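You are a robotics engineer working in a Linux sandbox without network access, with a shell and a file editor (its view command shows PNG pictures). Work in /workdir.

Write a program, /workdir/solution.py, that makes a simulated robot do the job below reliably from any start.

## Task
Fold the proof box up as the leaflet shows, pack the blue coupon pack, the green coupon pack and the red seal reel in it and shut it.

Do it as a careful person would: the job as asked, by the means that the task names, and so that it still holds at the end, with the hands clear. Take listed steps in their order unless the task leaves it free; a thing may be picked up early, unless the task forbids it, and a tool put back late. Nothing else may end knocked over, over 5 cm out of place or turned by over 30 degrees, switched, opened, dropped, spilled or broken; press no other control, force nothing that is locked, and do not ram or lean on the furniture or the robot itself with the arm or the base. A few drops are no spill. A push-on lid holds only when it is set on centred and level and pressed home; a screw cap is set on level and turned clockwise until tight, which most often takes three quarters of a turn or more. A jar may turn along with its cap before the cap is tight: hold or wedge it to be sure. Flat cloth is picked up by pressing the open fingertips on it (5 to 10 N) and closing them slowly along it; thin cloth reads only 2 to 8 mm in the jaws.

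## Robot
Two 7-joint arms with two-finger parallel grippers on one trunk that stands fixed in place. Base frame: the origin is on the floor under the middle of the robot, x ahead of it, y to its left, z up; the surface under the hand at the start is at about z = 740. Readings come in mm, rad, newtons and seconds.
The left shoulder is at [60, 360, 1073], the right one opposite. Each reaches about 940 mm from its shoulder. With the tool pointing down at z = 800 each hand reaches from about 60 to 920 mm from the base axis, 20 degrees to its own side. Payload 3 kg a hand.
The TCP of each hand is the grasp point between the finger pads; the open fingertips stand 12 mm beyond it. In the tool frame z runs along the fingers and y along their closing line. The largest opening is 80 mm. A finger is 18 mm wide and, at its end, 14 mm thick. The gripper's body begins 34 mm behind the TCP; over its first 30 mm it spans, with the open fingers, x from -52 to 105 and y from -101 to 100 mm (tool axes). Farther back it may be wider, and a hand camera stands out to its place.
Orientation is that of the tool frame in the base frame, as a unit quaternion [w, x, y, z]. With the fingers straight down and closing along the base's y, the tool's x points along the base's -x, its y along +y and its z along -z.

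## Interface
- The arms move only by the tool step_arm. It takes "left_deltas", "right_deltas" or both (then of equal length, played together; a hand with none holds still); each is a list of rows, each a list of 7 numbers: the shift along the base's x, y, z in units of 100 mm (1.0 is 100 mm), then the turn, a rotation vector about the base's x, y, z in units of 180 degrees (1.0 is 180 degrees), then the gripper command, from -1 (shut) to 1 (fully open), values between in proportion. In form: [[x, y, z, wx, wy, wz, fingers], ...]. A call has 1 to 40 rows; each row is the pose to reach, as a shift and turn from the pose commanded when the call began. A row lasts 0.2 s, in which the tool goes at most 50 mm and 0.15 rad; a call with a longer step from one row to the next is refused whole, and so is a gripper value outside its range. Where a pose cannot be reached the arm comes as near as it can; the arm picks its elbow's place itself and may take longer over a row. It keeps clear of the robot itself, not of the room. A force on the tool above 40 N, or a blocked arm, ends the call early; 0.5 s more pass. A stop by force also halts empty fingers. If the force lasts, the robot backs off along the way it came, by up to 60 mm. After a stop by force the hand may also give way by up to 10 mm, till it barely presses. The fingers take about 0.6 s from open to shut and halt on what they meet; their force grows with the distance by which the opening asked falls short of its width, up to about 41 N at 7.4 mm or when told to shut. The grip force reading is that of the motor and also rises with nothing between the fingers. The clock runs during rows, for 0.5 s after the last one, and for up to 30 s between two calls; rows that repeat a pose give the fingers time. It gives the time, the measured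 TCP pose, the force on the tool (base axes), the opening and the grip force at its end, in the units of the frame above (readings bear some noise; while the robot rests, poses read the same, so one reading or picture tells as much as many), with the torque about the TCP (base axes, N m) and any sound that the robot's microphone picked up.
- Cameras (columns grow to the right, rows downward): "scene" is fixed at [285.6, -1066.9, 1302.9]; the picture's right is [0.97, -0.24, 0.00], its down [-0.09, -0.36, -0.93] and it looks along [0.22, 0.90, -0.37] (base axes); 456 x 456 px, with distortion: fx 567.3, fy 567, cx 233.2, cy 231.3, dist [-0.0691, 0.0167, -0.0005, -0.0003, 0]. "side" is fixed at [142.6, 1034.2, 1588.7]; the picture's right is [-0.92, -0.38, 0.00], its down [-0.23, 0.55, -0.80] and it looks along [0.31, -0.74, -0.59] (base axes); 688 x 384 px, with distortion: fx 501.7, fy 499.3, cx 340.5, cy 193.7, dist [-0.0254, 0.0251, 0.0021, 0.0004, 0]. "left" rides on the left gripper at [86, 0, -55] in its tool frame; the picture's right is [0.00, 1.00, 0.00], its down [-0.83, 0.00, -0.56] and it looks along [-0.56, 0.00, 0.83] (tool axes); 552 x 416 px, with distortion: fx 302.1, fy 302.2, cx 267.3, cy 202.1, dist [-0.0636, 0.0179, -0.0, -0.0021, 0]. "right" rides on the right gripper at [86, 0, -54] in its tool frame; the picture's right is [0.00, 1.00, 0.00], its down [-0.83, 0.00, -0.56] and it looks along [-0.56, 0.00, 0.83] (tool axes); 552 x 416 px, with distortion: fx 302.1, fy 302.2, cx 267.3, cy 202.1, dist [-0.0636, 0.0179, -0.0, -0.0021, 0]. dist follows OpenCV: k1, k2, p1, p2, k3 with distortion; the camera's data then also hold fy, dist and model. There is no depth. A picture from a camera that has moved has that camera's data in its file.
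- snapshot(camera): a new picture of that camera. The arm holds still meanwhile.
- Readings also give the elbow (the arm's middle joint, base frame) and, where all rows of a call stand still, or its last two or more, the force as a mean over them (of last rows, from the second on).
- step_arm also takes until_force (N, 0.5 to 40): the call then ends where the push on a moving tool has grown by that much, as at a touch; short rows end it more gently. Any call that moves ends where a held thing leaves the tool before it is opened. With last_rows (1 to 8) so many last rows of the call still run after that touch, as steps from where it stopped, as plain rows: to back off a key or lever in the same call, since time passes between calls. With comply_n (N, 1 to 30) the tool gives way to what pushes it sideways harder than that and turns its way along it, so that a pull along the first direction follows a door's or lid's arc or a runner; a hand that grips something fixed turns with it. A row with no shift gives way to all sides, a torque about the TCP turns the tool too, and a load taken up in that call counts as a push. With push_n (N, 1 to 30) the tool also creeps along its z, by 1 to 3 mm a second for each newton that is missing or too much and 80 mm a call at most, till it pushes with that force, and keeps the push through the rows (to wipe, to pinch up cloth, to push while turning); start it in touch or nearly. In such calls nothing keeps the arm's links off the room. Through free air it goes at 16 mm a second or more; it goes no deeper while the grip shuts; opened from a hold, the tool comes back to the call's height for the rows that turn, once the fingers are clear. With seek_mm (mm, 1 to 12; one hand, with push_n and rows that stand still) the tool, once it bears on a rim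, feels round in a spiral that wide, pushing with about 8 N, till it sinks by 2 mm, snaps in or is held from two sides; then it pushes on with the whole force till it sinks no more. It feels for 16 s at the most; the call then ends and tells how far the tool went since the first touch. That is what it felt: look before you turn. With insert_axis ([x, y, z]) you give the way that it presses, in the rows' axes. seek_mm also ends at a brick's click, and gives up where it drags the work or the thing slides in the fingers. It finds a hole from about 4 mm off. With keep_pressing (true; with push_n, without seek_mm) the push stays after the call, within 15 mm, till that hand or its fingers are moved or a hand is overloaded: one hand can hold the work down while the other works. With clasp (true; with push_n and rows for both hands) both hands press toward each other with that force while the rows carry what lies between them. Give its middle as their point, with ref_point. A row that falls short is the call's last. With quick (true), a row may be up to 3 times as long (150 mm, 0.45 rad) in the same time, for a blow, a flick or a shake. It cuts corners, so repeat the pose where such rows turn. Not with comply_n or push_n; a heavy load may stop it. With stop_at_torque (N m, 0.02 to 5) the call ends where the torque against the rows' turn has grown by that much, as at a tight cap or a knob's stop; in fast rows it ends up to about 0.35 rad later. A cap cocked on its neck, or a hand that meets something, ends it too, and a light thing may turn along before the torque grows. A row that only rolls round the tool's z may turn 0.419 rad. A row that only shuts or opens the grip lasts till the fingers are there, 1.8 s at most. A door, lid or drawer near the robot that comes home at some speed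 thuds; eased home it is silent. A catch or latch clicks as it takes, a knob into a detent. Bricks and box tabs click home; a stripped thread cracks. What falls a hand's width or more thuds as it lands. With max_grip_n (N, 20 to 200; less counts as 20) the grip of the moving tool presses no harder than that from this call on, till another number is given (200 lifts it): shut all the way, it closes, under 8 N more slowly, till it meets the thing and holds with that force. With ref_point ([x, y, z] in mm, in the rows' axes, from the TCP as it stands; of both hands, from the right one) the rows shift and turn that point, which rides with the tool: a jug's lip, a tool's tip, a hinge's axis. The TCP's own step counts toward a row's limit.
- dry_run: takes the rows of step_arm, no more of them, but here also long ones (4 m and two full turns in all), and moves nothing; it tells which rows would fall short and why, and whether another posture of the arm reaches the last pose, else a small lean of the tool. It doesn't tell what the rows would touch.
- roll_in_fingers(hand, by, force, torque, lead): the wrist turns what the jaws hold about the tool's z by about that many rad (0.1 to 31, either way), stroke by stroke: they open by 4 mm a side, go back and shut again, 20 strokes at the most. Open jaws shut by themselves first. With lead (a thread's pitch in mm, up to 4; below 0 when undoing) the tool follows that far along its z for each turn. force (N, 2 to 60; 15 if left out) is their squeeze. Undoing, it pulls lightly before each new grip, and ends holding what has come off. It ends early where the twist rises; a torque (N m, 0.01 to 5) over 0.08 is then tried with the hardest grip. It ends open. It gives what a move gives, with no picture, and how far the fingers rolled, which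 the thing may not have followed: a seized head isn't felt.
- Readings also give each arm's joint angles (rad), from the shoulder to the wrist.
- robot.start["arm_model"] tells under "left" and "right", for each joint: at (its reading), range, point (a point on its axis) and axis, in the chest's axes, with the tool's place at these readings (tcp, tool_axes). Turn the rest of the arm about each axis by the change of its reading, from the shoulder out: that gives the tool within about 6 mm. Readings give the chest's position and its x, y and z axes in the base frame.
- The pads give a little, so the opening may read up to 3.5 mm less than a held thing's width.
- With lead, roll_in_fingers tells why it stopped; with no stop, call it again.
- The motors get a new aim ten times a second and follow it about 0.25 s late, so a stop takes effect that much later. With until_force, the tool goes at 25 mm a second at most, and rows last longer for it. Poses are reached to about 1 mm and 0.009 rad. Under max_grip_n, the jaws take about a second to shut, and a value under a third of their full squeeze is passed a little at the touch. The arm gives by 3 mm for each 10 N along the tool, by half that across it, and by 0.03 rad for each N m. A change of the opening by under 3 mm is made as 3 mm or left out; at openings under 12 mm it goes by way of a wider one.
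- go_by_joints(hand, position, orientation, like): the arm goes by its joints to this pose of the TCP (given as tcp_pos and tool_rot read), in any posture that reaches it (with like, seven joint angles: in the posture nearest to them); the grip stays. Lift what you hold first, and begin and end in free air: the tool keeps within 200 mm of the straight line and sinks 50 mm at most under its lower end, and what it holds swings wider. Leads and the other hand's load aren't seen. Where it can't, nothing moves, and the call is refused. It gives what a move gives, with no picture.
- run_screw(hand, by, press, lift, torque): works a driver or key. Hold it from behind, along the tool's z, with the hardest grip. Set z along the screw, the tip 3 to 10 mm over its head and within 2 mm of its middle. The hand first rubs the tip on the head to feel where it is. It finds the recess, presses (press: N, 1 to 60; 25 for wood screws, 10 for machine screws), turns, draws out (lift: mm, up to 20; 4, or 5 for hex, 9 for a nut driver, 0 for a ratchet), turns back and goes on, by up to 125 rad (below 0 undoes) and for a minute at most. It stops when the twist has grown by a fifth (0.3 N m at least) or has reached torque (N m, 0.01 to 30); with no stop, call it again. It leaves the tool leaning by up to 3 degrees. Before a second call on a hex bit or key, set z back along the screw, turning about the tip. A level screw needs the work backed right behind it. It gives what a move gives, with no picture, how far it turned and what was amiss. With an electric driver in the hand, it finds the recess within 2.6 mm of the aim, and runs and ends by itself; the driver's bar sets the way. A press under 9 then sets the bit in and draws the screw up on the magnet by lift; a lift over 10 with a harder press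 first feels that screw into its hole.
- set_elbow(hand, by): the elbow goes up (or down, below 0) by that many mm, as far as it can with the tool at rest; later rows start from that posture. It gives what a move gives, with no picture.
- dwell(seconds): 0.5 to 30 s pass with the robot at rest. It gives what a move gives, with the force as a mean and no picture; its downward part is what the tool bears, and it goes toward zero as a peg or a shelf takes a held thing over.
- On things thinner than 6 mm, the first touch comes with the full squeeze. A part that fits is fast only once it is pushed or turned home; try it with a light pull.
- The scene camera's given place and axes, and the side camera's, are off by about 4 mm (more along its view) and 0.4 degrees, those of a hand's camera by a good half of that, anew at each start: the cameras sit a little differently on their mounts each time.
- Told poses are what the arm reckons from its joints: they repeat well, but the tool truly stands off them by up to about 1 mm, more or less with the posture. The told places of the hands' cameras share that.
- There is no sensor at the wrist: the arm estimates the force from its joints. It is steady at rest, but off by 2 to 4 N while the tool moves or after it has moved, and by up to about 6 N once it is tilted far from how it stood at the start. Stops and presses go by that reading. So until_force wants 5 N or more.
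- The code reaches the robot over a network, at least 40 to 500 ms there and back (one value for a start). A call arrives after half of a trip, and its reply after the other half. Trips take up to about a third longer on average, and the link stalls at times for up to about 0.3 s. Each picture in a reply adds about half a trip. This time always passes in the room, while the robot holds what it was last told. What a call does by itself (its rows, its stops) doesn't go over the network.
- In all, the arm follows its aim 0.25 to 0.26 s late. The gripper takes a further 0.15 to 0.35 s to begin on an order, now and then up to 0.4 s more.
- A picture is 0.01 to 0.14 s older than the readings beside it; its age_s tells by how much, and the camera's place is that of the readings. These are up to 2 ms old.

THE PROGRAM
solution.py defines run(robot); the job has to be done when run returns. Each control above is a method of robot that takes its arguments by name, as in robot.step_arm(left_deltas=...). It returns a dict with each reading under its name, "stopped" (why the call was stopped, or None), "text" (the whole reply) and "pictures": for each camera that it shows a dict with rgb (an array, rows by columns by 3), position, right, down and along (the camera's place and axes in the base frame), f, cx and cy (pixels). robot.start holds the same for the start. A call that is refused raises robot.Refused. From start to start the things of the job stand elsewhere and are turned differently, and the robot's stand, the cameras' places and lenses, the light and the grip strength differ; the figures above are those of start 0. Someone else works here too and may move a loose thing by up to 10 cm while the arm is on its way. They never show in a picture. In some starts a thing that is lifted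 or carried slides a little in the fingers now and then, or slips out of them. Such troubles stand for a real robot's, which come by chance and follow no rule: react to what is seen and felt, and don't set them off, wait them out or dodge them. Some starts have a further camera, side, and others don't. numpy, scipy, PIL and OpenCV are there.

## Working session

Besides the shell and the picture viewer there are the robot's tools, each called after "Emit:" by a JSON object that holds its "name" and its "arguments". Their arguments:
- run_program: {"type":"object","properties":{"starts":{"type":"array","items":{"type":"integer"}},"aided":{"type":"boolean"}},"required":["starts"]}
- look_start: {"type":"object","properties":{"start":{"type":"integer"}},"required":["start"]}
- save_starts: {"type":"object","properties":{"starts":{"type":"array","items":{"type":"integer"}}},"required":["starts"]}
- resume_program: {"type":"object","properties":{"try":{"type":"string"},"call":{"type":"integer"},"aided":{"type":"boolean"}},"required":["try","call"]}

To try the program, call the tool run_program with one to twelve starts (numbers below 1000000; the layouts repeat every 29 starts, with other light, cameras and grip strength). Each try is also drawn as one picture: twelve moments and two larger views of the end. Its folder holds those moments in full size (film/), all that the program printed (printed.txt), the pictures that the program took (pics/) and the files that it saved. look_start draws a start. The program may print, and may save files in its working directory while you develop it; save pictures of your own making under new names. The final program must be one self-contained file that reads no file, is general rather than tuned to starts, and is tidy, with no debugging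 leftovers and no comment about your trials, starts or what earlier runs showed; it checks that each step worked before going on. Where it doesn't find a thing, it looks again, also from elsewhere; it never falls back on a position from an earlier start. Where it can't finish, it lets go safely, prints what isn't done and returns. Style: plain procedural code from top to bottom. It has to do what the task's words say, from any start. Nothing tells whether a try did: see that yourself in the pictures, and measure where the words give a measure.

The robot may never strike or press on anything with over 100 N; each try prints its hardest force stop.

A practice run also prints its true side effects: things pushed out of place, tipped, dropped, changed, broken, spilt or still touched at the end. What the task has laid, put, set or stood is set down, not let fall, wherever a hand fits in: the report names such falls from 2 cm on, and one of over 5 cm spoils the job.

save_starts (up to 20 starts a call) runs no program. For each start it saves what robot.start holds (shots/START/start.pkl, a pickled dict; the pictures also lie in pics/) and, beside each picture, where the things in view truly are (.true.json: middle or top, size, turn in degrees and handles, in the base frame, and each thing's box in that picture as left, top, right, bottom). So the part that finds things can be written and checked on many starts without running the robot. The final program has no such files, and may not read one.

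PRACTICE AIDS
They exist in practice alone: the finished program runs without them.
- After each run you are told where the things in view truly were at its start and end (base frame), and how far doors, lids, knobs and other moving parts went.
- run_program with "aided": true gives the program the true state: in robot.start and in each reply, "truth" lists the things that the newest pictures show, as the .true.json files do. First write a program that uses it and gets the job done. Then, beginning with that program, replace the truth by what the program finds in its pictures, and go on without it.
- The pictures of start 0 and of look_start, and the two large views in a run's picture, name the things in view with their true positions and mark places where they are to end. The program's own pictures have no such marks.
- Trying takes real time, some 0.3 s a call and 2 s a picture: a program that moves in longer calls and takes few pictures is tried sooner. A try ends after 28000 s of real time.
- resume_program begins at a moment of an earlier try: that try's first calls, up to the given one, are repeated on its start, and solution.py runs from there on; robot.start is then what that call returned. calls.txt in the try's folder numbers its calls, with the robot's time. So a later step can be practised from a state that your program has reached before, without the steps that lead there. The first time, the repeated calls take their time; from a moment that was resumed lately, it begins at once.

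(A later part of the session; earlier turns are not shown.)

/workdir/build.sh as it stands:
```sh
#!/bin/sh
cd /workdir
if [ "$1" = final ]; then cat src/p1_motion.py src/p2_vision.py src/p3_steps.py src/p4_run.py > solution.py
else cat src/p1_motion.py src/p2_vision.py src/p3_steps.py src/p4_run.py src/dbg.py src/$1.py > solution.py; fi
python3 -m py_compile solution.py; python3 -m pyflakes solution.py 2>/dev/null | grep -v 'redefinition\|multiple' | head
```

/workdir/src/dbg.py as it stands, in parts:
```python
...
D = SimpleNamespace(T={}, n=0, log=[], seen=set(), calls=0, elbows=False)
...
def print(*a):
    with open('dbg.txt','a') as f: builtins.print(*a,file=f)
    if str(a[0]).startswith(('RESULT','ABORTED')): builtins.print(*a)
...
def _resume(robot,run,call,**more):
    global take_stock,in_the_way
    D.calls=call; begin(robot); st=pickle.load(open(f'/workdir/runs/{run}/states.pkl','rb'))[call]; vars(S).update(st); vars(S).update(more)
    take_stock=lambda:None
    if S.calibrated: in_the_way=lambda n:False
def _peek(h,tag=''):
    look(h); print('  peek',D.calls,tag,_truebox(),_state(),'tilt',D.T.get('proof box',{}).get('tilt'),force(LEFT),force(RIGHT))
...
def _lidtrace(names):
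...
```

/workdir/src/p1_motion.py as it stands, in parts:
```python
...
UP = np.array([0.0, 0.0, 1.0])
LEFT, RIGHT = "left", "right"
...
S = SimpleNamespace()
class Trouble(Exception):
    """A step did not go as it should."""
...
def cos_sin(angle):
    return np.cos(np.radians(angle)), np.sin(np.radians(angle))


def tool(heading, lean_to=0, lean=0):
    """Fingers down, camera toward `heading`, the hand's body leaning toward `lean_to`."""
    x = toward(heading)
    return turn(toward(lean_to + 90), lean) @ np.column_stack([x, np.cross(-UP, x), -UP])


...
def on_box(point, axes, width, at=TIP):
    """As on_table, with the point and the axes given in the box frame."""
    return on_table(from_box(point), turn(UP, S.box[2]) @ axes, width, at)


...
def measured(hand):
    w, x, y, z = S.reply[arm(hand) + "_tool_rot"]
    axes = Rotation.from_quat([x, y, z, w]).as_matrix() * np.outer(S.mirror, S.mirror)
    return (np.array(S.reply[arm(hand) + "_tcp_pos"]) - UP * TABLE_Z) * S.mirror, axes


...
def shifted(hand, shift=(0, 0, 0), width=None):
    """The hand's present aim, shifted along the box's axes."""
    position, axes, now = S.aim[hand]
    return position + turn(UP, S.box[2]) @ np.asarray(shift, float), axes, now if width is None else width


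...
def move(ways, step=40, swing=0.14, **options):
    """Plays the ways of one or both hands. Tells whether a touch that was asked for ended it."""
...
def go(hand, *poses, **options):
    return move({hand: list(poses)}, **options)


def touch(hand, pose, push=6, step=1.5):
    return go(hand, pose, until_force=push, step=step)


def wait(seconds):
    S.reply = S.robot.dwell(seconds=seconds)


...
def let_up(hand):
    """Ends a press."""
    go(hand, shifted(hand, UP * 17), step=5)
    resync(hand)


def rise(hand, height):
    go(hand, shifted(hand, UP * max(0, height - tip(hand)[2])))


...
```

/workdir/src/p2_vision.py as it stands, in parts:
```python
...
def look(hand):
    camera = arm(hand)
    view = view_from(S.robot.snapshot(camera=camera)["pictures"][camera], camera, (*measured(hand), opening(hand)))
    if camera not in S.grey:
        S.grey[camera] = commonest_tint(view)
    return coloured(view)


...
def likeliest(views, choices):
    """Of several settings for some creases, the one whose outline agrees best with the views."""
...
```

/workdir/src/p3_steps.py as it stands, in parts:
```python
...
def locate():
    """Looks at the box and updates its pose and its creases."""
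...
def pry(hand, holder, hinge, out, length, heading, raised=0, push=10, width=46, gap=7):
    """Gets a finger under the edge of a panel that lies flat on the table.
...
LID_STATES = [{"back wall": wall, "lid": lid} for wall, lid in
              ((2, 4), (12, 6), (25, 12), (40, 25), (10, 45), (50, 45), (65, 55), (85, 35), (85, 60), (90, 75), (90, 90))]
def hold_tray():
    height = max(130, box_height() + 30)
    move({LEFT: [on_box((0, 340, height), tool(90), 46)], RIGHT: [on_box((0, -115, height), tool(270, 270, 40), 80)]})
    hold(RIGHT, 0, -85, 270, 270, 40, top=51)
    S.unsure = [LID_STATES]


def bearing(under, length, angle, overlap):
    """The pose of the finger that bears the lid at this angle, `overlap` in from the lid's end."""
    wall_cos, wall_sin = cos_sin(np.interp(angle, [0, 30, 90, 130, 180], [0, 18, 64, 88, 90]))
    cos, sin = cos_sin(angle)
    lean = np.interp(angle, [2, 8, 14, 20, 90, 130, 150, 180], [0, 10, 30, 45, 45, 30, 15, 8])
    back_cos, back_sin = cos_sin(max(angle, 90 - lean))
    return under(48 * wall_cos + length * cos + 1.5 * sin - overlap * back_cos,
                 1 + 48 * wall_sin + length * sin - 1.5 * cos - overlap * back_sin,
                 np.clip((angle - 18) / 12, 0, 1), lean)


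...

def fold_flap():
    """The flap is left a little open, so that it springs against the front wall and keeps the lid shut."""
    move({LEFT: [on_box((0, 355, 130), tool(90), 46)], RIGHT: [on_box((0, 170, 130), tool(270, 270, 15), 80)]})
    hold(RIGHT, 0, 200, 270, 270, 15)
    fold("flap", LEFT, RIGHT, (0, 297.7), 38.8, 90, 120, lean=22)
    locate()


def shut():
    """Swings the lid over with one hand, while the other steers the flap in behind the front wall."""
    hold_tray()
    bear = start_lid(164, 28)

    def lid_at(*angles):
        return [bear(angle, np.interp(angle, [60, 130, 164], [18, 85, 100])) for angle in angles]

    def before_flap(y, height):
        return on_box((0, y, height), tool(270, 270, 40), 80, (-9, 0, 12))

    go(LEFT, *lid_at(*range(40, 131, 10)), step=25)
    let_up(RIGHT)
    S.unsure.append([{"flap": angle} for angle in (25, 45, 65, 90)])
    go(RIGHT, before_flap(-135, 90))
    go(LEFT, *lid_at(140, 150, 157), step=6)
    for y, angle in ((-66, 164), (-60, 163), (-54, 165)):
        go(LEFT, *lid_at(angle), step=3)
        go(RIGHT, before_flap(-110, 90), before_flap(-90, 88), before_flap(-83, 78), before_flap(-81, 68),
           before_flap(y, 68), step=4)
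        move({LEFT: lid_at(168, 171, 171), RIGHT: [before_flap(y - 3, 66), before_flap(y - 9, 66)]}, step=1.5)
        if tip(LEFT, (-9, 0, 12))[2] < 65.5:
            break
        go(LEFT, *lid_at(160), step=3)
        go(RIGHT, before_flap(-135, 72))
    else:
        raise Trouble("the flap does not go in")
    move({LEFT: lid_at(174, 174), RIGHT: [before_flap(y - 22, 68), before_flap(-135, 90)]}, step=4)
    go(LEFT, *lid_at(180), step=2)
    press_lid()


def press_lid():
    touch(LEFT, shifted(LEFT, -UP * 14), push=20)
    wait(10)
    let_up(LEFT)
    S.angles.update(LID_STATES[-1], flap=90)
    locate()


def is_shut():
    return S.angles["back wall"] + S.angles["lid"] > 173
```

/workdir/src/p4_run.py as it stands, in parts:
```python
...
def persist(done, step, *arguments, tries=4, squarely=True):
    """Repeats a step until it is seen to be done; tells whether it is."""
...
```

```bash
cd /workdir && cat runs/084_start27/dbg.txt
```

```text
  525 L1185 l bw 90.5 lid 35.9 lf 64.6 fwY [-89.9   1. ] flaphinge [-13.9 181. ] L [ 38.9 112.2] [0.5 2.6] R [-71.   62.1] [ 1.6 22. ]
  527 L1186 r bw 90.5 lid 36.0 lf 64.6 fwY [-89.9   1. ] flaphinge [-13.9 180. ] L [ 39.2 111.5] [-0.2  2.7] R [-71.1  70.5] [0.1 0.4]
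  529 L1188 r bw 90.5 lid 35.7 lf 64.6 fwY [-90.9   1. ] flaphinge [-13.9 181. ] L [ 38.8 111.4] [0.5 2.3] R [-135.1   89.8] [0.6 1.8]
  531 L1189 l bw 90.5 lid 64.0 lf 64.5 fwY [-90.9   1. ] flaphinge [-65.9 120. ] L [25.9 77.5] [-1.8  2.4] R [-134.9   90. ] [0.3 2.3]
  533 L1191 l bw 90.0 lid 72.7 lf 64.5 fwY [-90.9   1. ] flaphinge [-73.9  98. ] L [25.5 68.7] [-2.6  1.3] R [-134.8   90. ] [0.6 2.3]
  535 L1192 r bw 86.0 lid 79.9 lf 85.8 fwY [-76.9   1. ] flaphinge [-58.9  89. ] L [26.  69.2] [0.2 2.8] R [-67.5  68.6] [-3.4  2.2]
  537 L1194 l bw 89.7 lid 76.0 lf 90.2 fwY [-76.9   1. ] flaphinge [-61.9  90. ] L [23.  69.5] [ 1.  15.6] R [-75.1  66.5] [1.  2.3]
  539 L1197 l bw 86.4 lid 79.6 lf 71.1 fwY [-76.9   1. ] flaphinge [-58.9  89. ] L [25.7 73.6] [-1.  0.] R [-75.3  66.5] [0.  2.6]
  541 L1198 r bw 86.1 lid 76.8 lf 65.3 fwY [-76.9   1. ] flaphinge [-55.9  97. ] L [25.8 73.9] [-1.   0.8] R [-135.3   72.8] [0.8 1.8]
  543 L1191 l bw 86.0 lid 79.8 lf 65.2 fwY [-76.9   1. ] flaphinge [-58.9  89. ] L [25.5 69.8] [-1.3  2.5] R [-135.2   72.6] [0.8 2.2]
  545 L1192 r bw 86.1 lid 80.4 lf 88.5 fwY [-71.9   1. ] flaphinge [-53.9  88. ] L [25.9 70.1] [0.1 2.9] R [-60.1  67.9] [-2.7  3.4]
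  547 L1194 l bw 88.5 lid 77.8 lf 91.3 fwY [-71.9   1. ] flaphinge [-55.9  88. ] L [23.  69.9] [ 2.5 17.1] R [-69.   66.1] [0.9 1.5]
  549 L1197 l bw 86.1 lid 80.4 lf 88.3 fwY [-72.9   1. ] flaphinge [-53.9  88. ] L [25.7 73.5] [-1.1  1.1] R [-69.   66.1] [0.5 1.4]
  551 L1198 r bw 86.1 lid 80.4 lf 88.3 fwY [-72.9   1. ] flaphinge [-53.9  88. ] L [25.5 73.4] [-0.2  0.6] R [-135.3   71.9] [0.2 2.7]
  553 L1191 l bw 86.1 lid 80.3 lf 88.4 fwY [-72.9   1. ] flaphinge [-54.9  88. ] L [25.1 69.9] [1.2 5.7] R [-134.8   71.9] [0.6 2.7]
  555 L1192 r bw 86.1 lid 80.8 lf 102.4 fwY [-71.9   2. ] flaphinge [-53.9  86. ] L [25.5 69.4] [1.5 4. ] R [-56.   67.6] [-3.   0.3]
  557 L1194 l bw 86.8 lid 86.5 lf 90.6 fwY [-71.9   1. ] flaphinge [-57.9  69. ] L [24.  61.6] [-0.5  3.6] R [-63.2  66. ] [0.7 1.3]
  559 L1201 l bw 87.1 lid 89.7 lf 89.1 fwY [-71.9   1. ] flaphinge [-58.9  59. ] L [23.6 57.6] [0.6 2.5] R [-135.2   90.5] [0.3 0.9]
  561 L1202 l bw 87.8 lid 93.5 lf 86.3 fwY [-71.9   1. ] flaphinge [-59.9  46. ] L [22.6 52.4] [0.9 6. ] R [-134.9   90.4] [0.3 0.9]
  563 L1207 l bw 88.3 lid 94.0 lf 85.9 fwY None flaphinge [-59.9  43. ] L [21.4 50.9] [0.7 4.1] R [-135.    90.4] [0.2 1.1]
  566 L1209 l bw 88.1 lid 94.2 lf 85.5 fwY [-71.9   1. ] flaphinge [-59.9  43. ] L [22.2 67.3] [-0.6  0.5] R [-135.    90.4] [0.3 1.3]
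#570 shut/press_lid: [566.7 -97.9   0.9] err [-0.5  1.3  0. ] | bw=86 lid=92 flap=90 nw=89 fw=91 | TRUE bw=88 fw=89 iw=90 llw=88 ls=90 lid=94 lf=86 rbe=89 rlw=89 rs=90 wt=90
RESULT True
  peek 572 94.2 [567.2 -99.2   0.8] bw=88 fw=89 iw=90 llw=88 ls=90 lid=94 lf=86 rbe=89 rlw=89 rs=90 wt=90 tilt 0 [-1.2 -0.1  0.4] [-1.3  1.9  0.4]
  peek 574 94.2 [567.2 -99.2   0.8] bw=88 fw=89 iw=90 llw=88 ls=90 lid=94 lf=86 rbe=89 rlw=89 rs=90 wt=90 tilt 0 [-1.4  0.   0.5] [-1.   2.1  0.5]
```

```bash
cd /workdir && cp src/p3_steps.py dev/p3_steps_084.py && python3 - <<'EOF'
s=open('src/p3_steps.py').read()
a=s.index('def bearing(under'); b=s.index('def fold_flap')
s=s[:a]+'''def behind_lid(outward, height, _square, lean):
    return on_box((0, 86.5 + outward, height), tool(90, 90, lean), 46, (-9, 0, 12))


def bearing(length, angle, overlap, under=behind_lid):
    """The pose of the fingers that bear the lid at this angle, `overlap` in from the lid's end."""
    wall_cos, wall_sin = cos_sin(np.interp(angle, [0, 30, 90, 130, 180], [0, 18, 64, 88, 90]))
    cos, sin = cos_sin(angle)
    lean = np.interp(angle, [2, 8, 14, 20, 90, 130, 150, 180], [0, 10, 30, 45, 45, 30, 15, 8])
    back_cos, back_sin = cos_sin(max(angle, 90 - lean))
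    return under(48 * wall_cos + length * cos + 1.5 * sin - overlap * back_cos,
                 1 + 48 * wall_sin + length * sin - 1.5 * cos - overlap * back_sin,
                 np.clip((angle - 18) / 12, 0, 1), lean)


def lid_angle():
    return S.angles["back wall"] + S.angles["lid"]


def start_lid(length, gap):
    """Gets the fingers under the lid's end and raises it a little."""
    if lid_angle() > 57 or 48 * cos_sin(S.angles["back wall"])[1] + length * cos_sin(lid_angle())[1] > 18:
        go(LEFT, behind_lid(length + 80, 80, 1, 25), behind_lid(length + 80, 22, 1, 25))
        go(LEFT, behind_lid(length + 70, 11, 1, 25), behind_lid(length + 43, 11, 1, 25), step=8)
        go(LEFT, *[bearing(length, angle, 18) for angle in (14, 17, 20, 25, 30)], step=10)
    else:
        under = pry(LEFT, RIGHT, (0, 86.5), 90, 48 + length, 90, push=6.5, gap=gap)
        for angle in (4, 7, 10):
            go(LEFT, bearing(length, angle, 5.5, under), step=5)
        go(LEFT, *[bearing(length, angle, 5.5, under) for angle in (12, 14, 17, 20)],
           bearing(length, 25, 12, under), bearing(length, 30, 18, under), step=10)


def lid_lies_back():
    return abs(S.angles["back wall"]) + abs(S.angles["lid"]) < 20


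def fold_back_wall():
    """Stands the back wall up by swinging the lid, then lays the lid back to have its wings and flap folded."""
    hold_tray()
    if not S.wall_folded:
        start_lid(202, 7)
        way = [bearing(202, angle, 22) for angle in range(40, 121, 10)]
        go(LEFT, *way, step=25)
        S.wall_folded = likeliest([look(RIGHT)], LID_STATES)["back wall"] > 45
        go(LEFT, *way[::-1], on_box((0, 360, 130), tool(90, 90, 30), 46), step=30)
    arc = [np.multiply(cos_sin(angle), 190 + angle / 3) + (86.5, 3) for angle in range(85, 9, -15)]
    go(LEFT, on_box((0, 360, 275), tool(90), 80), on_box((0, arc[0][0], 275), tool(90), 80))
    go(LEFT, *[on_box((0, y, height), tool(90), 80) for y, height in arc], on_box((0, 275, 12), tool(90), 80), step=25)
    touch(LEFT, on_box((0, 275, -3), tool(90), 80), push=10)
    wait(4)
    rise(LEFT, 60)
    let_up(RIGHT)
    S.angles.update(LID_STATES[0])
    locate()


'''+s[b:]
a=s.index('def shut():')
s=s[:a]+'''def lid_at(*angles):
    """Poses of the fingers that swing the lid shut; on the way they slide toward its hinge."""
    return [bearing(164, angle, np.interp(angle, [60, 130, 164], [18, 85, 100])) for angle in angles]


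def before_flap(y, height):
    return on_box((0, y, height), tool(270, 270, 40), 80, (-9, 0, 12))


def swing_lid():
    """Brings the lid over the tray. The back wall has to stand first, or the wings catch on the ears."""
    hold_tray()
    if lid_angle() < 85:
        start_lid(164, 28)
        go(LEFT, *lid_at(*range(40, 131, 10)), step=25)
    else:
        go(LEFT, behind_lid(120, 130, 1, 35), behind_lid(75, 36, 1, 35))
        go(LEFT, behind_lid(2, 38, 1, 35), behind_lid(2, 50, 1, 35),
           bearing(164, 142, 154), bearing(164, 146, 134), *lid_at(150), step=6)
    let_up(RIGHT)


def tuck_flap():
    """One hand bears down on the lid while the other nudges the flap on till it drops in behind the front wall."""
    go(RIGHT, before_flap(-135, 90))
    go(LEFT, *lid_at(150, 157, 161), step=6)
    go(RIGHT, before_flap(-110, 90), before_flap(-90, 86), before_flap(-78, 76), step=4)
    move({LEFT: lid_at(164), RIGHT: [before_flap(-74, 64.5)]}, step=2)
    go(LEFT, *lid_at(168, 173, 173), step=1.5)
    for y in range(-72, -49, 2):
        if measured(LEFT)[0][2] - S.aim[LEFT][0][2] < 4:
            go(RIGHT, before_flap(y - 16, 66), before_flap(-135, 90), step=4)
            return
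        go(RIGHT, *[before_flap(y, 64.5)] * 2)
    raise Trouble("the flap does not go in")


def shut():
    """Swings the lid over, tucks its flap in and presses it home."""
    if lid_angle() < 140:
        swing_lid()
    else:
        move({LEFT: [behind_lid(20, 170, 1, 20)], RIGHT: [before_flap(-160, 190)]})
    S.unsure = [LID_STATES, [{"flap": angle} for angle in (25, 45, 65, 90)]]
    if lid_angle() < 168:
        tuck_flap()
    go(LEFT, *lid_at(173, 180), step=2)
    touch(LEFT, shifted(LEFT, -UP * 14), push=20)
    wait(10)
    let_up(LEFT)
    S.angles.update(LID_STATES[-1], flap=90)
    locate()


def is_shut():
    return lid_angle() > 173
'''
open('src/p3_steps.py','w').write(s)
EOF
cat > src/t3.py <<'EOF'
def run(robot):
    _resume(robot,'074_start27',501)
    _lidtrace(['shut','tuck_flap','swing_lid'])
    print('RESULT',persist(is_shut, shut, tries=1, squarely=False))
EOF
./build.sh t3
```

```text
(no output)
```

Emit:
{"name": "resume_program", "arguments": {"try": "runs/074_start27", "call": 501, "aided": true}}

```text
start 27: the program ran to its end; ended at 929 s after 49 calls; force stops 0; side effects: none; picture: runs/085_start27/film.png
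truly, at the start (base frame, mm): proof box middle [614.0, -26.0, 741.0], turned 50.0 degrees; blue coupon pack middle [736.0, 325.0, 750.0], turned -136.0 degrees; proof box inside top [612.0, -25.0, 743.0], turned 50.0 degrees; green coupon pack middle [519.0, 465.0, 750.0], turned 172.0 degrees; red seal reel middle [598.0, -354.0, 751.0], turned 96.0 degrees; proof box left side middle [539.0, -115.0, 741.0], turned to 0.0 degrees (shut 90.0, open 0.0); proof box left front ear middle [626.0, -187.0, 741.0], turned to -0.0 degrees (shut 90.0, open 0.0); proof box left back ear middle [455.0, -44.0, 741.0], turned to 0.0 degrees (shut 90.0, open 0.0); proof box front wall middle [699.0, -98.0, 741.0], turned to -0.0 degrees (shut 90.0, open 0.0); proof box wall top middle [720.0, -115.0, 741.0], turned to -0.0 degrees (shut 90.0, open 0.0); proof box inner wall middle [740.0, -133.0, 741.0], turned to 0.0 degrees (shut 90.0, open 0.0); proof box right lid wing middle [513.0, 195.0, 741.0], turned to 0.0 degrees (shut 90.0, open 0.0); proof box back wall middle [529.0, 45.0, 741.0], turned to -0.0 degrees (shut 90.0, open 0.0); proof box right back ear middle [603.0, 133.0, 741.0], turned to 0.0 degrees (shut 90.0, open 0.0); proof box right side middle [688.0, 62.0, 741.0], turned to 0.0 degrees (shut 90.0, open 0.0); proof box right front ear middle [774.0, -10.0, 741.0], turned to -0.0 degrees (shut 90.0, open 0.0)
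truly, at the end (base frame, mm): proof box middle [566.0, -114.0, 741.0], turned 1.0 degrees; blue coupon pack middle [591.0, -68.0, 753.0], turned -178.0 degrees; proof box inside top [566.0, -112.0, 743.0], turned 1.0 degrees; green coupon pack middle [592.0, -137.0, 753.0], turned -179.0 degrees; red seal reel middle [513.0, -113.0, 754.0], turned 97.0 degrees; proof box wall top middle [567.0, -197.0, 790.0], turned to 90.0 degrees (shut 90.0, open 0.0); proof box lid middle [566.0, -107.0, 786.0], turned to 94.8 degrees (shut 90.0, open 0.0); proof box inner wall middle [567.0, -194.0, 766.0], turned to 89.2 degrees (shut 90.0, open 0.0); proof box front wall middle [567.0, -201.0, 766.0], turned to 89.4 degrees (shut 90.0, open 0.0); proof box lid flap middle [567.0, -189.0, 763.0], turned to 84.9 degrees (shut 90.0, open 0.0); proof box right lid wing middle [653.0, -108.0, 767.0], turned to 88.7 degrees (shut 90.0, open 0.0); proof box right side middle [658.0, -113.0, 766.0], turned to 89.6 degrees (shut 90.0, open 0.0); proof box left lid wing middle [478.0, -110.0, 767.0], turned to 88.1 degrees (shut 90.0, open 0.0); proof box left side middle [474.0, -115.0, 766.0], turned to 89.6 degrees (shut 90.0, open 0.0); proof box back wall middle [565.0, -26.0, 766.0], turned to 87.5 degrees (shut 90.0, open 0.0); proof box right back ear middle [629.0, -30.0, 766.0], turned to 89.4 degrees (shut 90.0, open 0.0)
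truly, parts that move: proof box left side turns from 90 (shut) to 0 (open) degrees: 0 at the start, 0 to 89.6 on the way, 89.6 at the end; proof box left front ear turns from 90 (shut) to 0 (open) degrees: -0 at the start, -0 to -0 on the way, -0 at the end; proof box left back ear turns from 90 (shut) to 0 (open) degrees: 0 at the start, 0 to 90.1 on the way, 89.4 at the end; proof box front wall turns from 90 (shut) to 0 (open) degrees: -0 at the start, -0 to 90.2 on the way, 89.4 at the end; proof box wall top turns from 90 (shut) to 0 (open) degrees: -0 at the start, -0 to 90.1 on the way, 90 at the end; proof box inner wall turns from 90 (shut) to 0 (open) degrees: 0 at the start, 0 to 89.5 on the way, 89.2 at the end; proof box right lid wing turns from 90 (shut) to 0 (open) degrees: 0 at the start, 0 to 89.5 on the way, 88.7 at the end; proof box back wall turns from 90 (shut) to 0 (open) degrees: -0 at the start, -0 to 90.5 on the way, 87.5 at the end
RESULT True
```

```bash
cd /workdir && cat runs/085_start27/dbg.txt
```

```text
  525 L1180 l bw 90.5 lid 36.1 lf 64.7 fwY [-89.9   1. ] flaphinge [-13.9 180. ] L [ 38.7 111.6] [0.9 2.3] R [-71.1  62.1] [ 1.9 22.4]
  527 L1185 r bw 90.5 lid 36.4 lf 64.7 fwY [-89.9   1. ] flaphinge [-14.9 180. ] L [ 38.9 110.9] [0.2 2.7] R [-70.8  70.5] [0.4 0.2]
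  529 L1190 r bw 90.5 lid 36.0 lf 64.7 fwY [-90.9   1. ] flaphinge [-14.9 181. ] L [ 38.6 110.9] [0.8 2.3] R [-135.3   90.1] [0.4 2. ]
  531 L1191 l bw 90.4 lid 69.0 lf 64.6 fwY [-90.9   1. ] flaphinge [-70.9 107. ] L [25.6 72.4] [-2.4  2.9] R [-135.2   90.2] [-0.6  2.3]
  533 L1192 r bw 87.6 lid 72.7 lf 93.2 fwY [-90.9   1. ] flaphinge [-68.9 104. ] L [26.  71.9] [-1.5  1.6] R [-78.6  76.7] [-0.9  2.3]
  535 L1193 l bw 85.9 lid 78.8 lf 95.0 fwY [-87.9   2. ] flaphinge [-68.9  92. ] L [26.  67.9] [-2.   2.2] R [-74.7  65.4] [-2.5  2.7]
  537 L1194 l bw 86.8 lid 86.2 lf 90.7 fwY [-86.9   1. ] flaphinge [-72.9  69. ] L [23.4 59.8] [-1.3  4.3] R [-74.4  65.4] [-0.7  2.7]
  539 L1197 r bw 86.8 lid 87.0 lf 90.4 fwY [-86.9   1. ] flaphinge [-72.9  67. ] L [23.3 59.2] [-1.9  4. ] R [-135.4   90.7] [-0.5  1.4]
  541 L1212 l bw 87.5 lid 94.3 lf 85.4 fwY [-86.9   1. ] flaphinge [-73.9  44. ] L [22.4 52. ] [-0.3  5.9] R [-135.2   90.6] [-0.3  1.5]
  543 L1213 l bw 88.0 lid 94.3 lf 85.5 fwY [-86.9   1. ] flaphinge [-74.9  43. ] L [21.5 51.4] [-0.9  5.8] R [-135.2   90.6] [-0.2  1.3]
  546 L1215 l bw 87.5 lid 94.8 lf 84.9 fwY [-85.9   1. ] flaphinge [-73.9  43. ] L [22.5 67.7] [-2.7  0.8] R [-135.2   90.5] [-0.2  1. ]
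#550 shut: [ 565.5 -113.1    0.7] err [-0.7  0.7  0. ] | bw=85 lid=92 flap=90 nw=89 fw=91 | TRUE bw=88 fw=89 iw=89 llw=88 ls=90 lid=95 lf=85 rbe=89 rlw=89 rs=90 wt=90
RESULT True
```

```bash
cd /workdir && python3 - <<'EOF'
s=open('src/p3_steps.py').read()
a=s.index('def shut():'); b=s.index('def is_shut')
s=s[:a]+'''def shut():
    """Swings the lid over, tucks its flap in and presses it level with the front wall."""
    if lid_angle() < 140:
        swing_lid()
    else:
        move({LEFT: [behind_lid(20, 170, 1, 20)], RIGHT: [before_flap(-160, 190)]})
    S.unsure = [LID_STATES, [{"flap": angle} for angle in (25, 45, 65, 90)]]
    if lid_angle() < 168:
        tuck_flap()
    move({LEFT: lid_at(177, 177), RIGHT: [before_flap(-160, 110), before_flap(-230, 150)]}, step=10)
    wait(5)
    go(LEFT, behind_lid(-70, 75, 1, 8), on_box((0, -76, 75), tool(90), 46), on_box((0, -76, 62), tool(90), 46), step=20)
    touch(LEFT, on_box((0, -76, 45), tool(90), 46), push=15)
    wait(5)
    let_up(LEFT)
    S.angles.update(LID_STATES[-1], flap=90)
    locate()


'''+s[b:]
open('src/p3_steps.py','w').write(s)
EOF
cat > src/t3.py <<'EOF'
def run(robot):
    _resume(robot,'074_start27',501)
    _lidtrace(['shut'])
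    print('RESULT',persist(is_shut, shut, tries=1, squarely=False))
    for _ in range(3): wait(30); _peek(RIGHT,str(D.T['lid']['now']))
EOF
./build.sh t3
```

```text
(no output)
```

Emit:
{"name": "resume_program", "arguments": {"try": "runs/074_start27", "call": 501, "aided": true}}

```text
start 27: the program ran to its end; ended at 1033 s after 65 calls; force stops 0; side effects: none; picture: runs/086_start27/film.png
truly, at the start (base frame, mm): proof box middle [614.0, -26.0, 741.0], turned 50.0 degrees; blue coupon pack middle [736.0, 325.0, 750.0], turned -136.0 degrees; proof box inside top [612.0, -25.0, 743.0], turned 50.0 degrees; green coupon pack middle [519.0, 465.0, 750.0], turned 172.0 degrees; red seal reel middle [598.0, -354.0, 751.0], turned 96.0 degrees; proof box left side middle [539.0, -115.0, 741.0], turned to 0.0 degrees (shut 90.0, open 0.0); proof box left front ear middle [626.0, -187.0, 741.0], turned to -0.0 degrees (shut 90.0, open 0.0); proof box left back ear middle [455.0, -44.0, 741.0], turned to 0.0 degrees (shut 90.0, open 0.0); proof box front wall middle [699.0, -98.0, 741.0], turned to -0.0 degrees (shut 90.0, open 0.0); proof box wall top middle [720.0, -115.0, 741.0], turned to -0.0 degrees (shut 90.0, open 0.0); proof box inner wall middle [740.0, -133.0, 741.0], turned to 0.0 degrees (shut 90.0, open 0.0); proof box right lid wing middle [513.0, 195.0, 741.0], turned to 0.0 degrees (shut 90.0, open 0.0); proof box back wall middle [529.0, 45.0, 741.0], turned to -0.0 degrees (shut 90.0, open 0.0); proof box right back ear middle [603.0, 133.0, 741.0], turned to 0.0 degrees (shut 90.0, open 0.0); proof box right side middle [688.0, 62.0, 741.0], turned to 0.0 degrees (shut 90.0, open 0.0); proof box right front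 ear middle [774.0, -10.0, 741.0], turned to -0.0 degrees (shut 90.0, open 0.0)
truly, at the end (base frame, mm): proof box middle [567.0, -111.0, 741.0], turned 1.0 degrees; blue coupon pack middle [592.0, -65.0, 753.0], turned -178.0 degrees; proof box inside top [567.0, -109.0, 743.0], turned 1.0 degrees; green coupon pack middle [593.0, -135.0, 753.0], turned -179.0 degrees; red seal reel middle [514.0, -111.0, 754.0], turned 97.0 degrees; proof box wall top middle [568.0, -194.0, 790.0], turned to 90.2 degrees (shut 90.0, open 0.0); proof box lid middle [567.0, -104.0, 789.0], turned to 92.7 degrees (shut 90.0, open 0.0); proof box lid flap middle [568.0, -186.0, 770.0], turned to 86.7 degrees (shut 90.0, open 0.0); proof box inner wall middle [568.0, -190.0, 766.0], turned to 89.1 degrees (shut 90.0, open 0.0); proof box front wall middle [569.0, -198.0, 766.0], turned to 89.4 degrees (shut 90.0, open 0.0); proof box right lid wing middle [654.0, -105.0, 771.0], turned to 88.9 degrees (shut 90.0, open 0.0); proof box right side middle [659.0, -109.0, 766.0], turned to 89.2 degrees (shut 90.0, open 0.0); proof box left lid wing middle [479.0, -108.0, 771.0], turned to 88.2 degrees (shut 90.0, open 0.0); proof box left side middle [475.0, -112.0, 766.0], turned to 89.2 degrees (shut 90.0, open 0.0); proof box back wall middle [566.0, -23.0, 766.0], turned to 87.3 degrees (shut 90.0, open 0.0); proof box right back ear middle [631.0, -26.0, 766.0], turned to 89.4 degrees (shut 90.0, open 0.0)
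truly, parts that move: proof box left side turns from 90 (shut) to 0 (open) degrees: 0 at the start, 0 to 89.2 on the way, 89.2 at the end; proof box left front ear turns from 90 (shut) to 0 (open) degrees: -0 at the start, -0 to -0 on the way, -0 at the end; proof box left back ear turns from 90 (shut) to 0 (open) degrees: 0 at the start, 0 to 90.1 on the way, 89.4 at the end; proof box front wall turns from 90 (shut) to 0 (open) degrees: -0 at the start, -0 to 90.5 on the way, 89.4 at the end; proof box wall top turns from 90 (shut) to 0 (open) degrees: -0 at the start, -0 to 90.2 on the way, 90.2 at the end; proof box inner wall turns from 90 (shut) to 0 (open) degrees: 0 at the start, 0 to 89.5 on the way, 89.1 at the end; proof box right lid wing turns from 90 (shut) to 0 (open) degrees: 0 at the start, 0 to 89.5 on the way, 88.9 at the end; proof box back wall turns from 90 (shut) to 0 (open) degrees: -0 at the start, -0 to 90.5 on the way, 87.3 at the end
RESULT True
```

```bash
cd /workdir && cat runs/086_start27/dbg.txt
```

```text
  525 L1206 l bw 90.5 lid 36.3 lf 64.6 fwY [-89.9   1. ] flaphinge [-14.9 180. ] L [ 38.4 111.3] [0.1 2.6] R [-71.   62.1] [ 1.3 21.1]
  527 L1206 r bw 90.5 lid 36.4 lf 64.6 fwY [-89.9   1. ] flaphinge [-14.9 180. ] L [ 39.  110.7] [0.1 2.1] R [-70.8  70.5] [0.3 0.2]
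  529 L1211 r bw 90.5 lid 36.0 lf 64.6 fwY [-90.9   1. ] flaphinge [-14.9 181. ] L [ 39.1 110.5] [0.  1.6] R [-135.    90.4] [1.4 0.9]
  531 L1211 l bw 90.3 lid 69.0 lf 64.5 fwY [-90.9   1. ] flaphinge [-69.9 107. ] L [26.2 72.2] [-2.1  2.5] R [-135.3   90.4] [0.9 1. ]
  533 L1211 r bw 86.4 lid 74.2 lf 90.5 fwY [-89.9   1. ] flaphinge [-67.9 103. ] L [26.3 71.9] [-1.7  1.6] R [-78.1  77. ] [-0.4  1.6]
  535 L1211 l bw 85.9 lid 79.1 lf 92.3 fwY [-86.9   1. ] flaphinge [-66.9  91. ] L [25.6 68.1] [-0.6  0.8] R [-74.6  65. ] [-2.7  2.6]
  537 L1211 l bw 89.1 lid 77.1 lf 93.0 fwY [-85.9   1. ] flaphinge [-69.9  88. ] L [22.7 66.5] [ 2.5 17.1] R [-75.4  66. ] [-4.3  2.6]
  539 L1211 r bw 88.8 lid 77.4 lf 93.1 fwY [-85.9   1. ] flaphinge [-69.9  88. ] L [23.  66.5] [ 3.2 17.3] R [-75.1  65.9] [-8.   3.1]
  541 L1211 r bw 88.6 lid 77.7 lf 94.4 fwY [-85.9   1. ] flaphinge [-69.9  88. ] L [23.5 66.6] [ 3.6 17.1] R [-74.2  65.5] [-9.4  3.2]
  543 L1211 r bw 86.7 lid 85.9 lf 90.8 fwY [-82.9   2. ] flaphinge [-67.9  70. ] L [24.5 60.4] [1.8 5.8] R [-70.   64.8] [-6.3  0.8]
  545 L1211 r bw 87.2 lid 87.1 lf 90.7 fwY [-82.9   1. ] flaphinge [-69.9  65. ] L [23.3 58.9] [-0.7  4.7] R [-135.4   90.4] [0.4 1.9]
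  547 L1212 l bw 87.3 lid 92.5 lf 87.1 fwY None flaphinge [-70.9  50. ] L [22.8 53.8] [-2.1  1.8] R [-230.2  150.6] [1.4 2.5]
  550 L1214 l bw 87.3 lid 92.5 lf 87.1 fwY [-82.9   1. ] flaphinge [-70.9  50. ] L [-85.7  61.7] [-2.2  1. ] R [-230.5  150.5] [0.5 3.3]
  552 L1215 l bw 87.3 lid 92.7 lf 86.7 fwY [-82.9   1. ] flaphinge [-70.9  49. ] L [-86.2  51. ] [-1.9 10.9] R [-230.2  150.6] [0.3 3.5]
  555 L1217 l bw 87.3 lid 92.7 lf 86.7 fwY [-82.9   1. ] flaphinge [-70.9  49. ] L [-85.   61.8] [-2.   0.7] R [-230.3  150.4] [0.5 3.1]
  #558 go_by_joints left 
#560 shut: [ 566.3 -109.7    0.8] err [-1.1  0.9 -0.1] | bw=85 lid=92 flap=90 nw=89 fw=91 | TRUE bw=87 fw=89 iw=89 llw=88 ls=89 lid=93 lf=87 rbe=89 rlw=89 rs=89 wt=90
RESULT True
  peek 562 92.7 [ 567.4 -110.6    1. ] bw=87 fw=89 iw=89 llw=88 ls=89 lid=93 lf=87 rbe=89 rlw=89 rs=89 wt=90 tilt 0 [-0.7 -0.6  2.2] [-0.8  0.9  0.4]
  peek 564 92.7 [ 567.4 -110.6    1. ] bw=87 fw=89 iw=89 llw=88 ls=89 lid=93 lf=87 rbe=89 rlw=89 rs=89 wt=90 tilt 0 [-0.7 -0.5  2.1] [-0.5  0.9  0.6]
  peek 566 92.7 [ 567.4 -110.6    1. ] bw=87 fw=89 iw=89 llw=88 ls=89 lid=93 lf=87 rbe=89 rlw=89 rs=89 wt=90 tilt 0 [-0.7 -0.5  2.3] [-0.8  0.9  0.5]
```

```bash
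cd /workdir && cat > src/t3.py <<'EOF'
def _half():
    swing_lid()
    S.unsure.append([{"flap": angle} for angle in (25, 45, 65, 90)])
    go(RIGHT,before_flap(-135, 90))
    go(LEFT, *lid_at(140, 150, 157,165), step=6); touch(LEFT,*lid_at(178),push=11)
    raise Trouble('test')
def run(robot):
    _resume(robot,'074_start27',501)
    persist(is_shut,_half,tries=1,squarely=False)
    _lidtrace(['shut','swing_lid','tuck_flap'])
    print('RESULT',persist(is_shut, shut, tries=1, squarely=False))
EOF
./build.sh t3
```

```text
(no output)
```

Emit:
{"name": "resume_program", "arguments": {"try": "runs/074_start27", "call": 501, "aided": true}}

```text
start 27: the program ran to its end; ended at 972 s after 91 calls; force stops 0; side effects: none; picture: runs/087_start27/film.png
truly, at the start (base frame, mm): proof box middle [614.0, -26.0, 741.0], turned 50.0 degrees; blue coupon pack middle [736.0, 325.0, 750.0], turned -136.0 degrees; proof box inside top [612.0, -25.0, 743.0], turned 50.0 degrees; green coupon pack middle [519.0, 465.0, 750.0], turned 172.0 degrees; red seal reel middle [598.0, -354.0, 751.0], turned 96.0 degrees; proof box left side middle [539.0, -115.0, 741.0], turned to 0.0 degrees (shut 90.0, open 0.0); proof box left front ear middle [626.0, -187.0, 741.0], turned to -0.0 degrees (shut 90.0, open 0.0); proof box left back ear middle [455.0, -44.0, 741.0], turned to 0.0 degrees (shut 90.0, open 0.0); proof box front wall middle [699.0, -98.0, 741.0], turned to -0.0 degrees (shut 90.0, open 0.0); proof box wall top middle [720.0, -115.0, 741.0], turned to -0.0 degrees (shut 90.0, open 0.0); proof box inner wall middle [740.0, -133.0, 741.0], turned to 0.0 degrees (shut 90.0, open 0.0); proof box right lid wing middle [513.0, 195.0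, 741.0], turned to 0.0 degrees (shut 90.0, open 0.0); proof box back wall middle [529.0, 45.0, 741.0], turned to -0.0 degrees (shut 90.0, open 0.0); proof box right back ear middle [603.0, 133.0, 741.0], turned to 0.0 degrees (shut 90.0, open 0.0); proof box right side middle [688.0, 62.0, 741.0], turned to 0.0 degrees (shut 90.0, open 0.0); proof box right front ear middle [774.0, -10.0, 741.0], turned to -0.0 degrees (shut 90.0, open 0.0)
truly, at the end (base frame, mm): proof box middle [567.0, -125.0, 741.0], turned 1.0 degrees; blue coupon pack middle [594.0, -79.0, 753.0], turned -178.0 degrees; proof box inside top [567.0, -124.0, 743.0], turned 1.0 degrees; green coupon pack middle [594.0, -149.0, 753.0], turned -179.0 degrees; red seal reel middle [514.0, -124.0, 754.0], turned 97.0 degrees; proof box lid flap middle [566.0, -47.0, 944.0], turned to 70.4 degrees (shut 90.0, open 0.0); proof box lid middle [565.0, -18.0, 859.0], turned to 47.1 degrees (shut 90.0, open 0.0); proof box right lid wing middle [653.0, -35.0, 860.0], turned to 88.3 degrees (shut 90.0, open 0.0); proof box wall top middle [569.0, -209.0, 789.0], turned to 92.0 degrees (shut 90.0, open 0.0); proof box left lid wing middle [478.0, -38.0, 860.0], turned to 88.1 degrees (shut 90.0, open 0.0); proof box inner wall middle [569.0, -205.0, 766.0], turned to 87.2 degrees (shut 90.0, open 0.0); proof box front wall middle [569.0, -212.0, 766.0], turned to 89.4 degrees (shut 90.0, open 0.0); proof box right side middle [659.0, -124.0, 766.0], turned to 89.6 degrees (shut 90.0, open 0.0); proof box left side middle [476.0, -127.0, 766.0], turned to 89.6 degrees (shut 90.0, open 0.0); proof box back wall middle [565.0, -23.0, 760.0], turned to 49.9 degrees (shut 90.0, open 0.0); proof box right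 back ear middle [631.0, -40.0, 766.0], turned to 87.7 degrees (shut 90.0, open 0.0)
truly, parts that move: proof box left side turns from 90 (shut) to 0 (open) degrees: 0 at the start, 0 to 89.6 on the way, 89.6 at the end; proof box left front ear turns from 90 (shut) to 0 (open) degrees: -0 at the start, -0 to -0 on the way, -0 at the end; proof box left back ear turns from 90 (shut) to 0 (open) degrees: 0 at the start, 0 to 90.1 on the way, 88.5 at the end; proof box front wall turns from 90 (shut) to 0 (open) degrees: -0 at the start, -0 to 90.2 on the way, 89.4 at the end; proof box wall top turns from 90 (shut) to 0 (open) degrees: -0 at the start, -0 to 92 on the way, 92 at the end; proof box inner wall turns from 90 (shut) to 0 (open) degrees: 0 at the start, 0 to 89.5 on the way, 87.2 at the end; proof box right lid wing turns from 90 (shut) to 0 (open) degrees: 0 at the start, 0 to 89.5 on the way, 88.3 at the end; proof box back wall turns from 90 (shut) to 0 (open) degrees: -0 at the start, -0 to 90.6 on the way, 49.9 at the end
RESULT False
```

```bash
cd /workdir && cat runs/087_start27/dbg.txt
```

```text
 half: test
  TROUBLE 528 [('_half', 1484)]
#537 persist: [ 565.6 -116.8    1. ] err [-0.6  3.  -0.2] | bw=53 lid=44 flap=65 nw=91 fw=83 | TRUE bw=50 fw=89 iw=89 llw=88 ls=89 lid=47 lf=52 rbe=88 rlw=89 rs=89 wt=90
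  544 L1182 l bw 49.6 lid 46.9 lf None fwY [-89.2   1. ] flaphinge None L [162.9  37. ] [-0.1 -1.2] R [-71.1  62.2] [ 0.4 23.3]
  546 L1183 l bw 81.7 lid 56.5 lf 63.9 fwY [-113.2    1. ] flaphinge [-55.2 158. ] L [27.7 85.6] [-0.4  0.5] R [-70.4  40.7] [1.2 3.2]
  548 L1185 r bw 80.6 lid 56.6 lf 58.4 fwY [-114.2    1. ] flaphinge [-53.2 159. ] L [28.2 86.3] [-0.1  1.5] R [-71.   57.3] [-1.4  1.2]
  550 L1190 r bw 79.4 lid 58.9 lf 58.2 fwY [-114.2    1. ] flaphinge [-54.2 157. ] L [28.2 86. ] [0.3 0.9] R [-133.8   90.3] [1.5 2.4]
  552 L1191 l bw 83.6 lid 67.1 lf 58.2 fwY [-114.2    1. ] flaphinge [-78.2 129. ] L [26.5 72.1] [-0.5  2.3] R [-134.9   90.1] [1.  1.9]
  554 L1192 r bw 83.5 lid 65.0 lf 87.2 fwY [-114.2    2. ] flaphinge [-75.2 135. ] L [27.1 73.4] [1.7 3.7] R [-77.7  75.8] [-1.  -0.4]
  556 L1193 l bw 83.6 lid 67.5 lf 96.3 fwY [-114.2    2. ] flaphinge [-78.2 128. ] L [26.2 71.7] [0.3 8. ] R [-74.1  64.6] [-2.3 -0.8]
  558 L1194 l bw 86.5 lid 64.8 lf 98.9 fwY [-115.2    2. ] flaphinge [-81.2 128. ] L [23.2 71.4] [ 4.  24.3] R [-75.3  63.6] [-4.1 -5.1]
  560 L1199 r bw 86.6 lid 64.6 lf 102.8 fwY [-115.2    2. ] flaphinge [-81.2 128. ] L [23.  71.5] [ 4.1 24.1] R [-73.2  63.2] [-4.4 -4.8]
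  562 L1199 r bw 86.5 lid 64.7 lf 106.9 fwY [-115.2    2. ] flaphinge [-81.2 128. ] L [23.  71.5] [ 4.2 24.1] R [-70.7  62.9] [-5.6 -4.3]
  564 L1199 r bw 86.1 lid 64.8 lf 107.7 fwY [-115.2    2. ] flaphinge [-81.2 129. ] L [23.4 71.7] [ 4.9 24.5] R [-69.7  63.8] [-6.1 -3.9]
  566 L1199 r bw 85.2 lid 65.5 lf 108.3 fwY [-115.2    2. ] flaphinge [-80.2 129. ] L [24.  71.7] [ 6.2 24.1] R [-68.7  64. ] [-7.2 -3.2]
  568 L1199 r bw 83.9 lid 66.9 lf 109.2 fwY [-115.2    2. ] flaphinge [-79.2 129. ] L [24.9 71.5] [ 7.9 24.6] R [-67.2  63.9] [-8.8 -2.4]
  570 L1199 r bw 83.5 lid 67.1 lf 110.3 fwY [-115.2    2. ] flaphinge [-79.2 129. ] L [25.2 71.5] [ 8.5 24.8] R [-66.2  64.5] [-10.4  -1.2]
  572 L1199 r bw 83.4 lid 66.8 lf 111.7 fwY [-115.2    2. ] flaphinge [-78.2 130. ] L [25.4 71.7] [ 8.9 25.1] R [-65.   65.3] [-12.6   0.4]
  574 L1199 r bw 83.3 lid 66.7 lf 112.6 fwY [-115.2    2. ] flaphinge [-78.2 130. ] L [25.5 72. ] [ 8.9 25.2] R [-64.   65.8] [-14.1   1.5]
  576 L1199 r bw 83.3 lid 66.5 lf 113.5 fwY [-115.2    2. ] flaphinge [-77.2 131. ] L [25.9 72.1] [10.2 25.5] R [-63.   66.4] [-16.    1.8]
  578 L1199 r bw 83.3 lid 66.9 lf 114.5 fwY [-115.2    3. ] flaphinge [-76.2 131. ] L [26.7 71.8] [11.7 25.7] R [-61.4  66.6] [-17.7   2.3]
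  580 L1199 r bw 83.4 lid 67.0 lf 115.3 fwY [-114.2    4. ] flaphinge [-75.2 132. ] L [27.3 72.1] [12.7 26.2] R [-60.2  67.2] [-18.    2.2]
  582 L1199 r bw 83.6 lid 67.7 lf 116.4 fwY [-114.2    7. ] flaphinge [-75.3 131. ] L [28.1 72.2] [14.4 25.7] R [-58.7  67.3] [-19.2   3.9]
shut: the flap does not go in
  TROUBLE 582 [('shut', 1211), ('tuck_flap', 1200)]
  #590 go_by_joints left 
#592 persist: [ 567.2 -122.7    0.9] err [-0.2  2.7 -0. ] | bw=53 lid=44 flap=66 nw=88 fw=79 | TRUE iw=87 lf=70 wt=92
RESULT False
```

```bash
cd /workdir && cat > src/t3.py <<'EOF'
def _half():
    swing_lid()
    S.unsure.append([{"flap": angle} for angle in (25, 45, 65, 90)])
    go(RIGHT,before_flap(-135, 90))
    go(LEFT, *lid_at(140, 150, 157,165), step=6); touch(LEFT,*lid_at(178),push=11)
    raise Trouble('test')
def _try():
    hold_tray()
    go(LEFT, behind_lid(120, 130, 1, 35), behind_lid(75, 36, 1, 35))
    for y in (35,28,22,16,10,5,2):
        go(LEFT, behind_lid(y, 38, 1, 35),step=6)
    go(LEFT,behind_lid(2, 50, 1, 35),step=6)
    for p in (bearing(164, 142, 154), bearing(164, 146, 134), *lid_at(150)): go(LEFT,p,step=6)
def run(robot):
    _resume(robot,'074_start27',501)
    persist(is_shut,_half,tries=1,squarely=False)
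    _lidtrace(['_try'])
    _try()
EOF
./build.sh t3
```

```text
(no output)
```

Emit:
{"name": "resume_program", "arguments": {"try": "runs/074_start27", "call": 501, "aided": true}}

```text
start 27: the program ran to its end; ended at 937 s after 65 calls; force stops 0; side effects: proof box roll is still touched; proof box lid is still touched; proof box flap is still touched; picture: runs/088_start27/film.png
truly, at the start (base frame, mm): proof box middle [614.0, -26.0, 741.0], turned 50.0 degrees; blue coupon pack middle [736.0, 325.0, 750.0], turned -136.0 degrees; proof box inside top [612.0, -25.0, 743.0], turned 50.0 degrees; green coupon pack middle [519.0, 465.0, 750.0], turned 172.0 degrees; red seal reel middle [598.0, -354.0, 751.0], turned 96.0 degrees; proof box left side middle [539.0, -115.0, 741.0], turned to 0.0 degrees (shut 90.0, open 0.0); proof box left front ear middle [626.0, -187.0, 741.0], turned to -0.0 degrees (shut 90.0, open 0.0); proof box left back ear middle [455.0, -44.0, 741.0], turned to 0.0 degrees (shut 90.0, open 0.0); proof box front wall middle [699.0, -98.0, 741.0], turned to -0.0 degrees (shut 90.0, open 0.0); proof box wall top middle [720.0, -115.0, 741.0], turned to -0.0 degrees (shut 90.0, open 0.0); proof box inner wall middle [740.0, -133.0, 741.0], turned to 0.0 degrees (shut 90.0, open 0.0); proof box right lid wing middle [513.0, 195.0, 741.0], turned to 0.0 degrees (shut 90.0, open 0.0); proof box back wall middle [529.0, 45.0, 741.0], turned to -0.0 degrees (shut 90.0, open 0.0); proof box right back ear middle [603.0, 133.0, 741.0], turned to 0.0 degrees (shut 90.0, open 0.0); proof box right side middle [688.0, 62.0, 741.0], turned to 0.0 degrees (shut 90.0, open 0.0); proof box right front ear middle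 [774.0, -10.0, 741.0], turned to -0.0 degrees (shut 90.0, open 0.0)
truly, at the end (base frame, mm): proof box middle [568.0, -125.0, 741.0], turned 1.0 degrees; blue coupon pack middle [593.0, -79.0, 753.0], turned -178.0 degrees; proof box inside top [568.0, -123.0, 743.0], turned 1.0 degrees; green coupon pack middle [594.0, -148.0, 753.0], turned -179.0 degrees; red seal reel middle [515.0, -124.0, 754.0], turned 97.0 degrees; proof box wall top middle [570.0, -208.0, 789.0], turned to 91.0 degrees (shut 90.0, open 0.0); proof box lid middle [568.0, -102.0, 842.0], turned to 49.5 degrees (shut 90.0, open 0.0); proof box front wall middle [570.0, -212.0, 766.0], turned to 90.5 degrees (shut 90.0, open 0.0); proof box back wall middle [567.0, -39.0, 766.0], turned to 90.7 degrees (shut 90.0, open 0.0); proof box lid flap middle [569.0, -183.0, 886.0], turned to 62.5 degrees (shut 90.0, open 0.0); proof box right lid wing middle [655.0, -115.0, 829.0], turned to 89.4 degrees (shut 90.0, open 0.0); proof box left lid wing middle [480.0, -118.0, 829.0], turned to 88.5 degrees (shut 90.0, open 0.0); proof box left back ear middle [502.0, -45.0, 766.0], turned to 94.2 degrees (shut 90.0, open 0.0); proof box right back ear middle [631.0, -43.0, 766.0], turned to 94.1 degrees (shut 90.0, open 0.0); proof box left side middle [476.0, -127.0, 766.0], turned to 89.4 degrees (shut 90.0, open 0.0); proof box right side middle [660.0, -124.0, 766.0], turned to 89.4 degrees (shut 90.0, open 0.0)
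truly, parts that move: proof box left side turns from 90 (shut) to 0 (open) degrees: 0 at the start, 0 to 89.4 on the way, 89.4 at the end; proof box left front ear turns from 90 (shut) to 0 (open) degrees: -0 at the start, -0 to -0 on the way, -0 at the end; proof box left back ear turns from 90 (shut) to 0 (open) degrees: 0 at the start, 0 to 94.2 on the way, 94.2 at the end; proof box front wall turns from 90 (shut) to 0 (open) degrees: -0 at the start, -0 to 90.5 on the way, 90.5 at the end; proof box wall top turns from 90 (shut) to 0 (open) degrees: -0 at the start, -0 to 91 on the way, 91 at the end; proof box inner wall turns from 90 (shut) to 0 (open) degrees: 0 at the start, 0 to 89.5 on the way, 88.1 at the end; proof box right lid wing turns from 90 (shut) to 0 (open) degrees: 0 at the start, 0 to 89.5 on the way, 89.4 at the end; proof box back wall turns from 90 (shut) to 0 (open) degrees: -0 at the start, -0 to 90.7 on the way, 90.7 at the end
```

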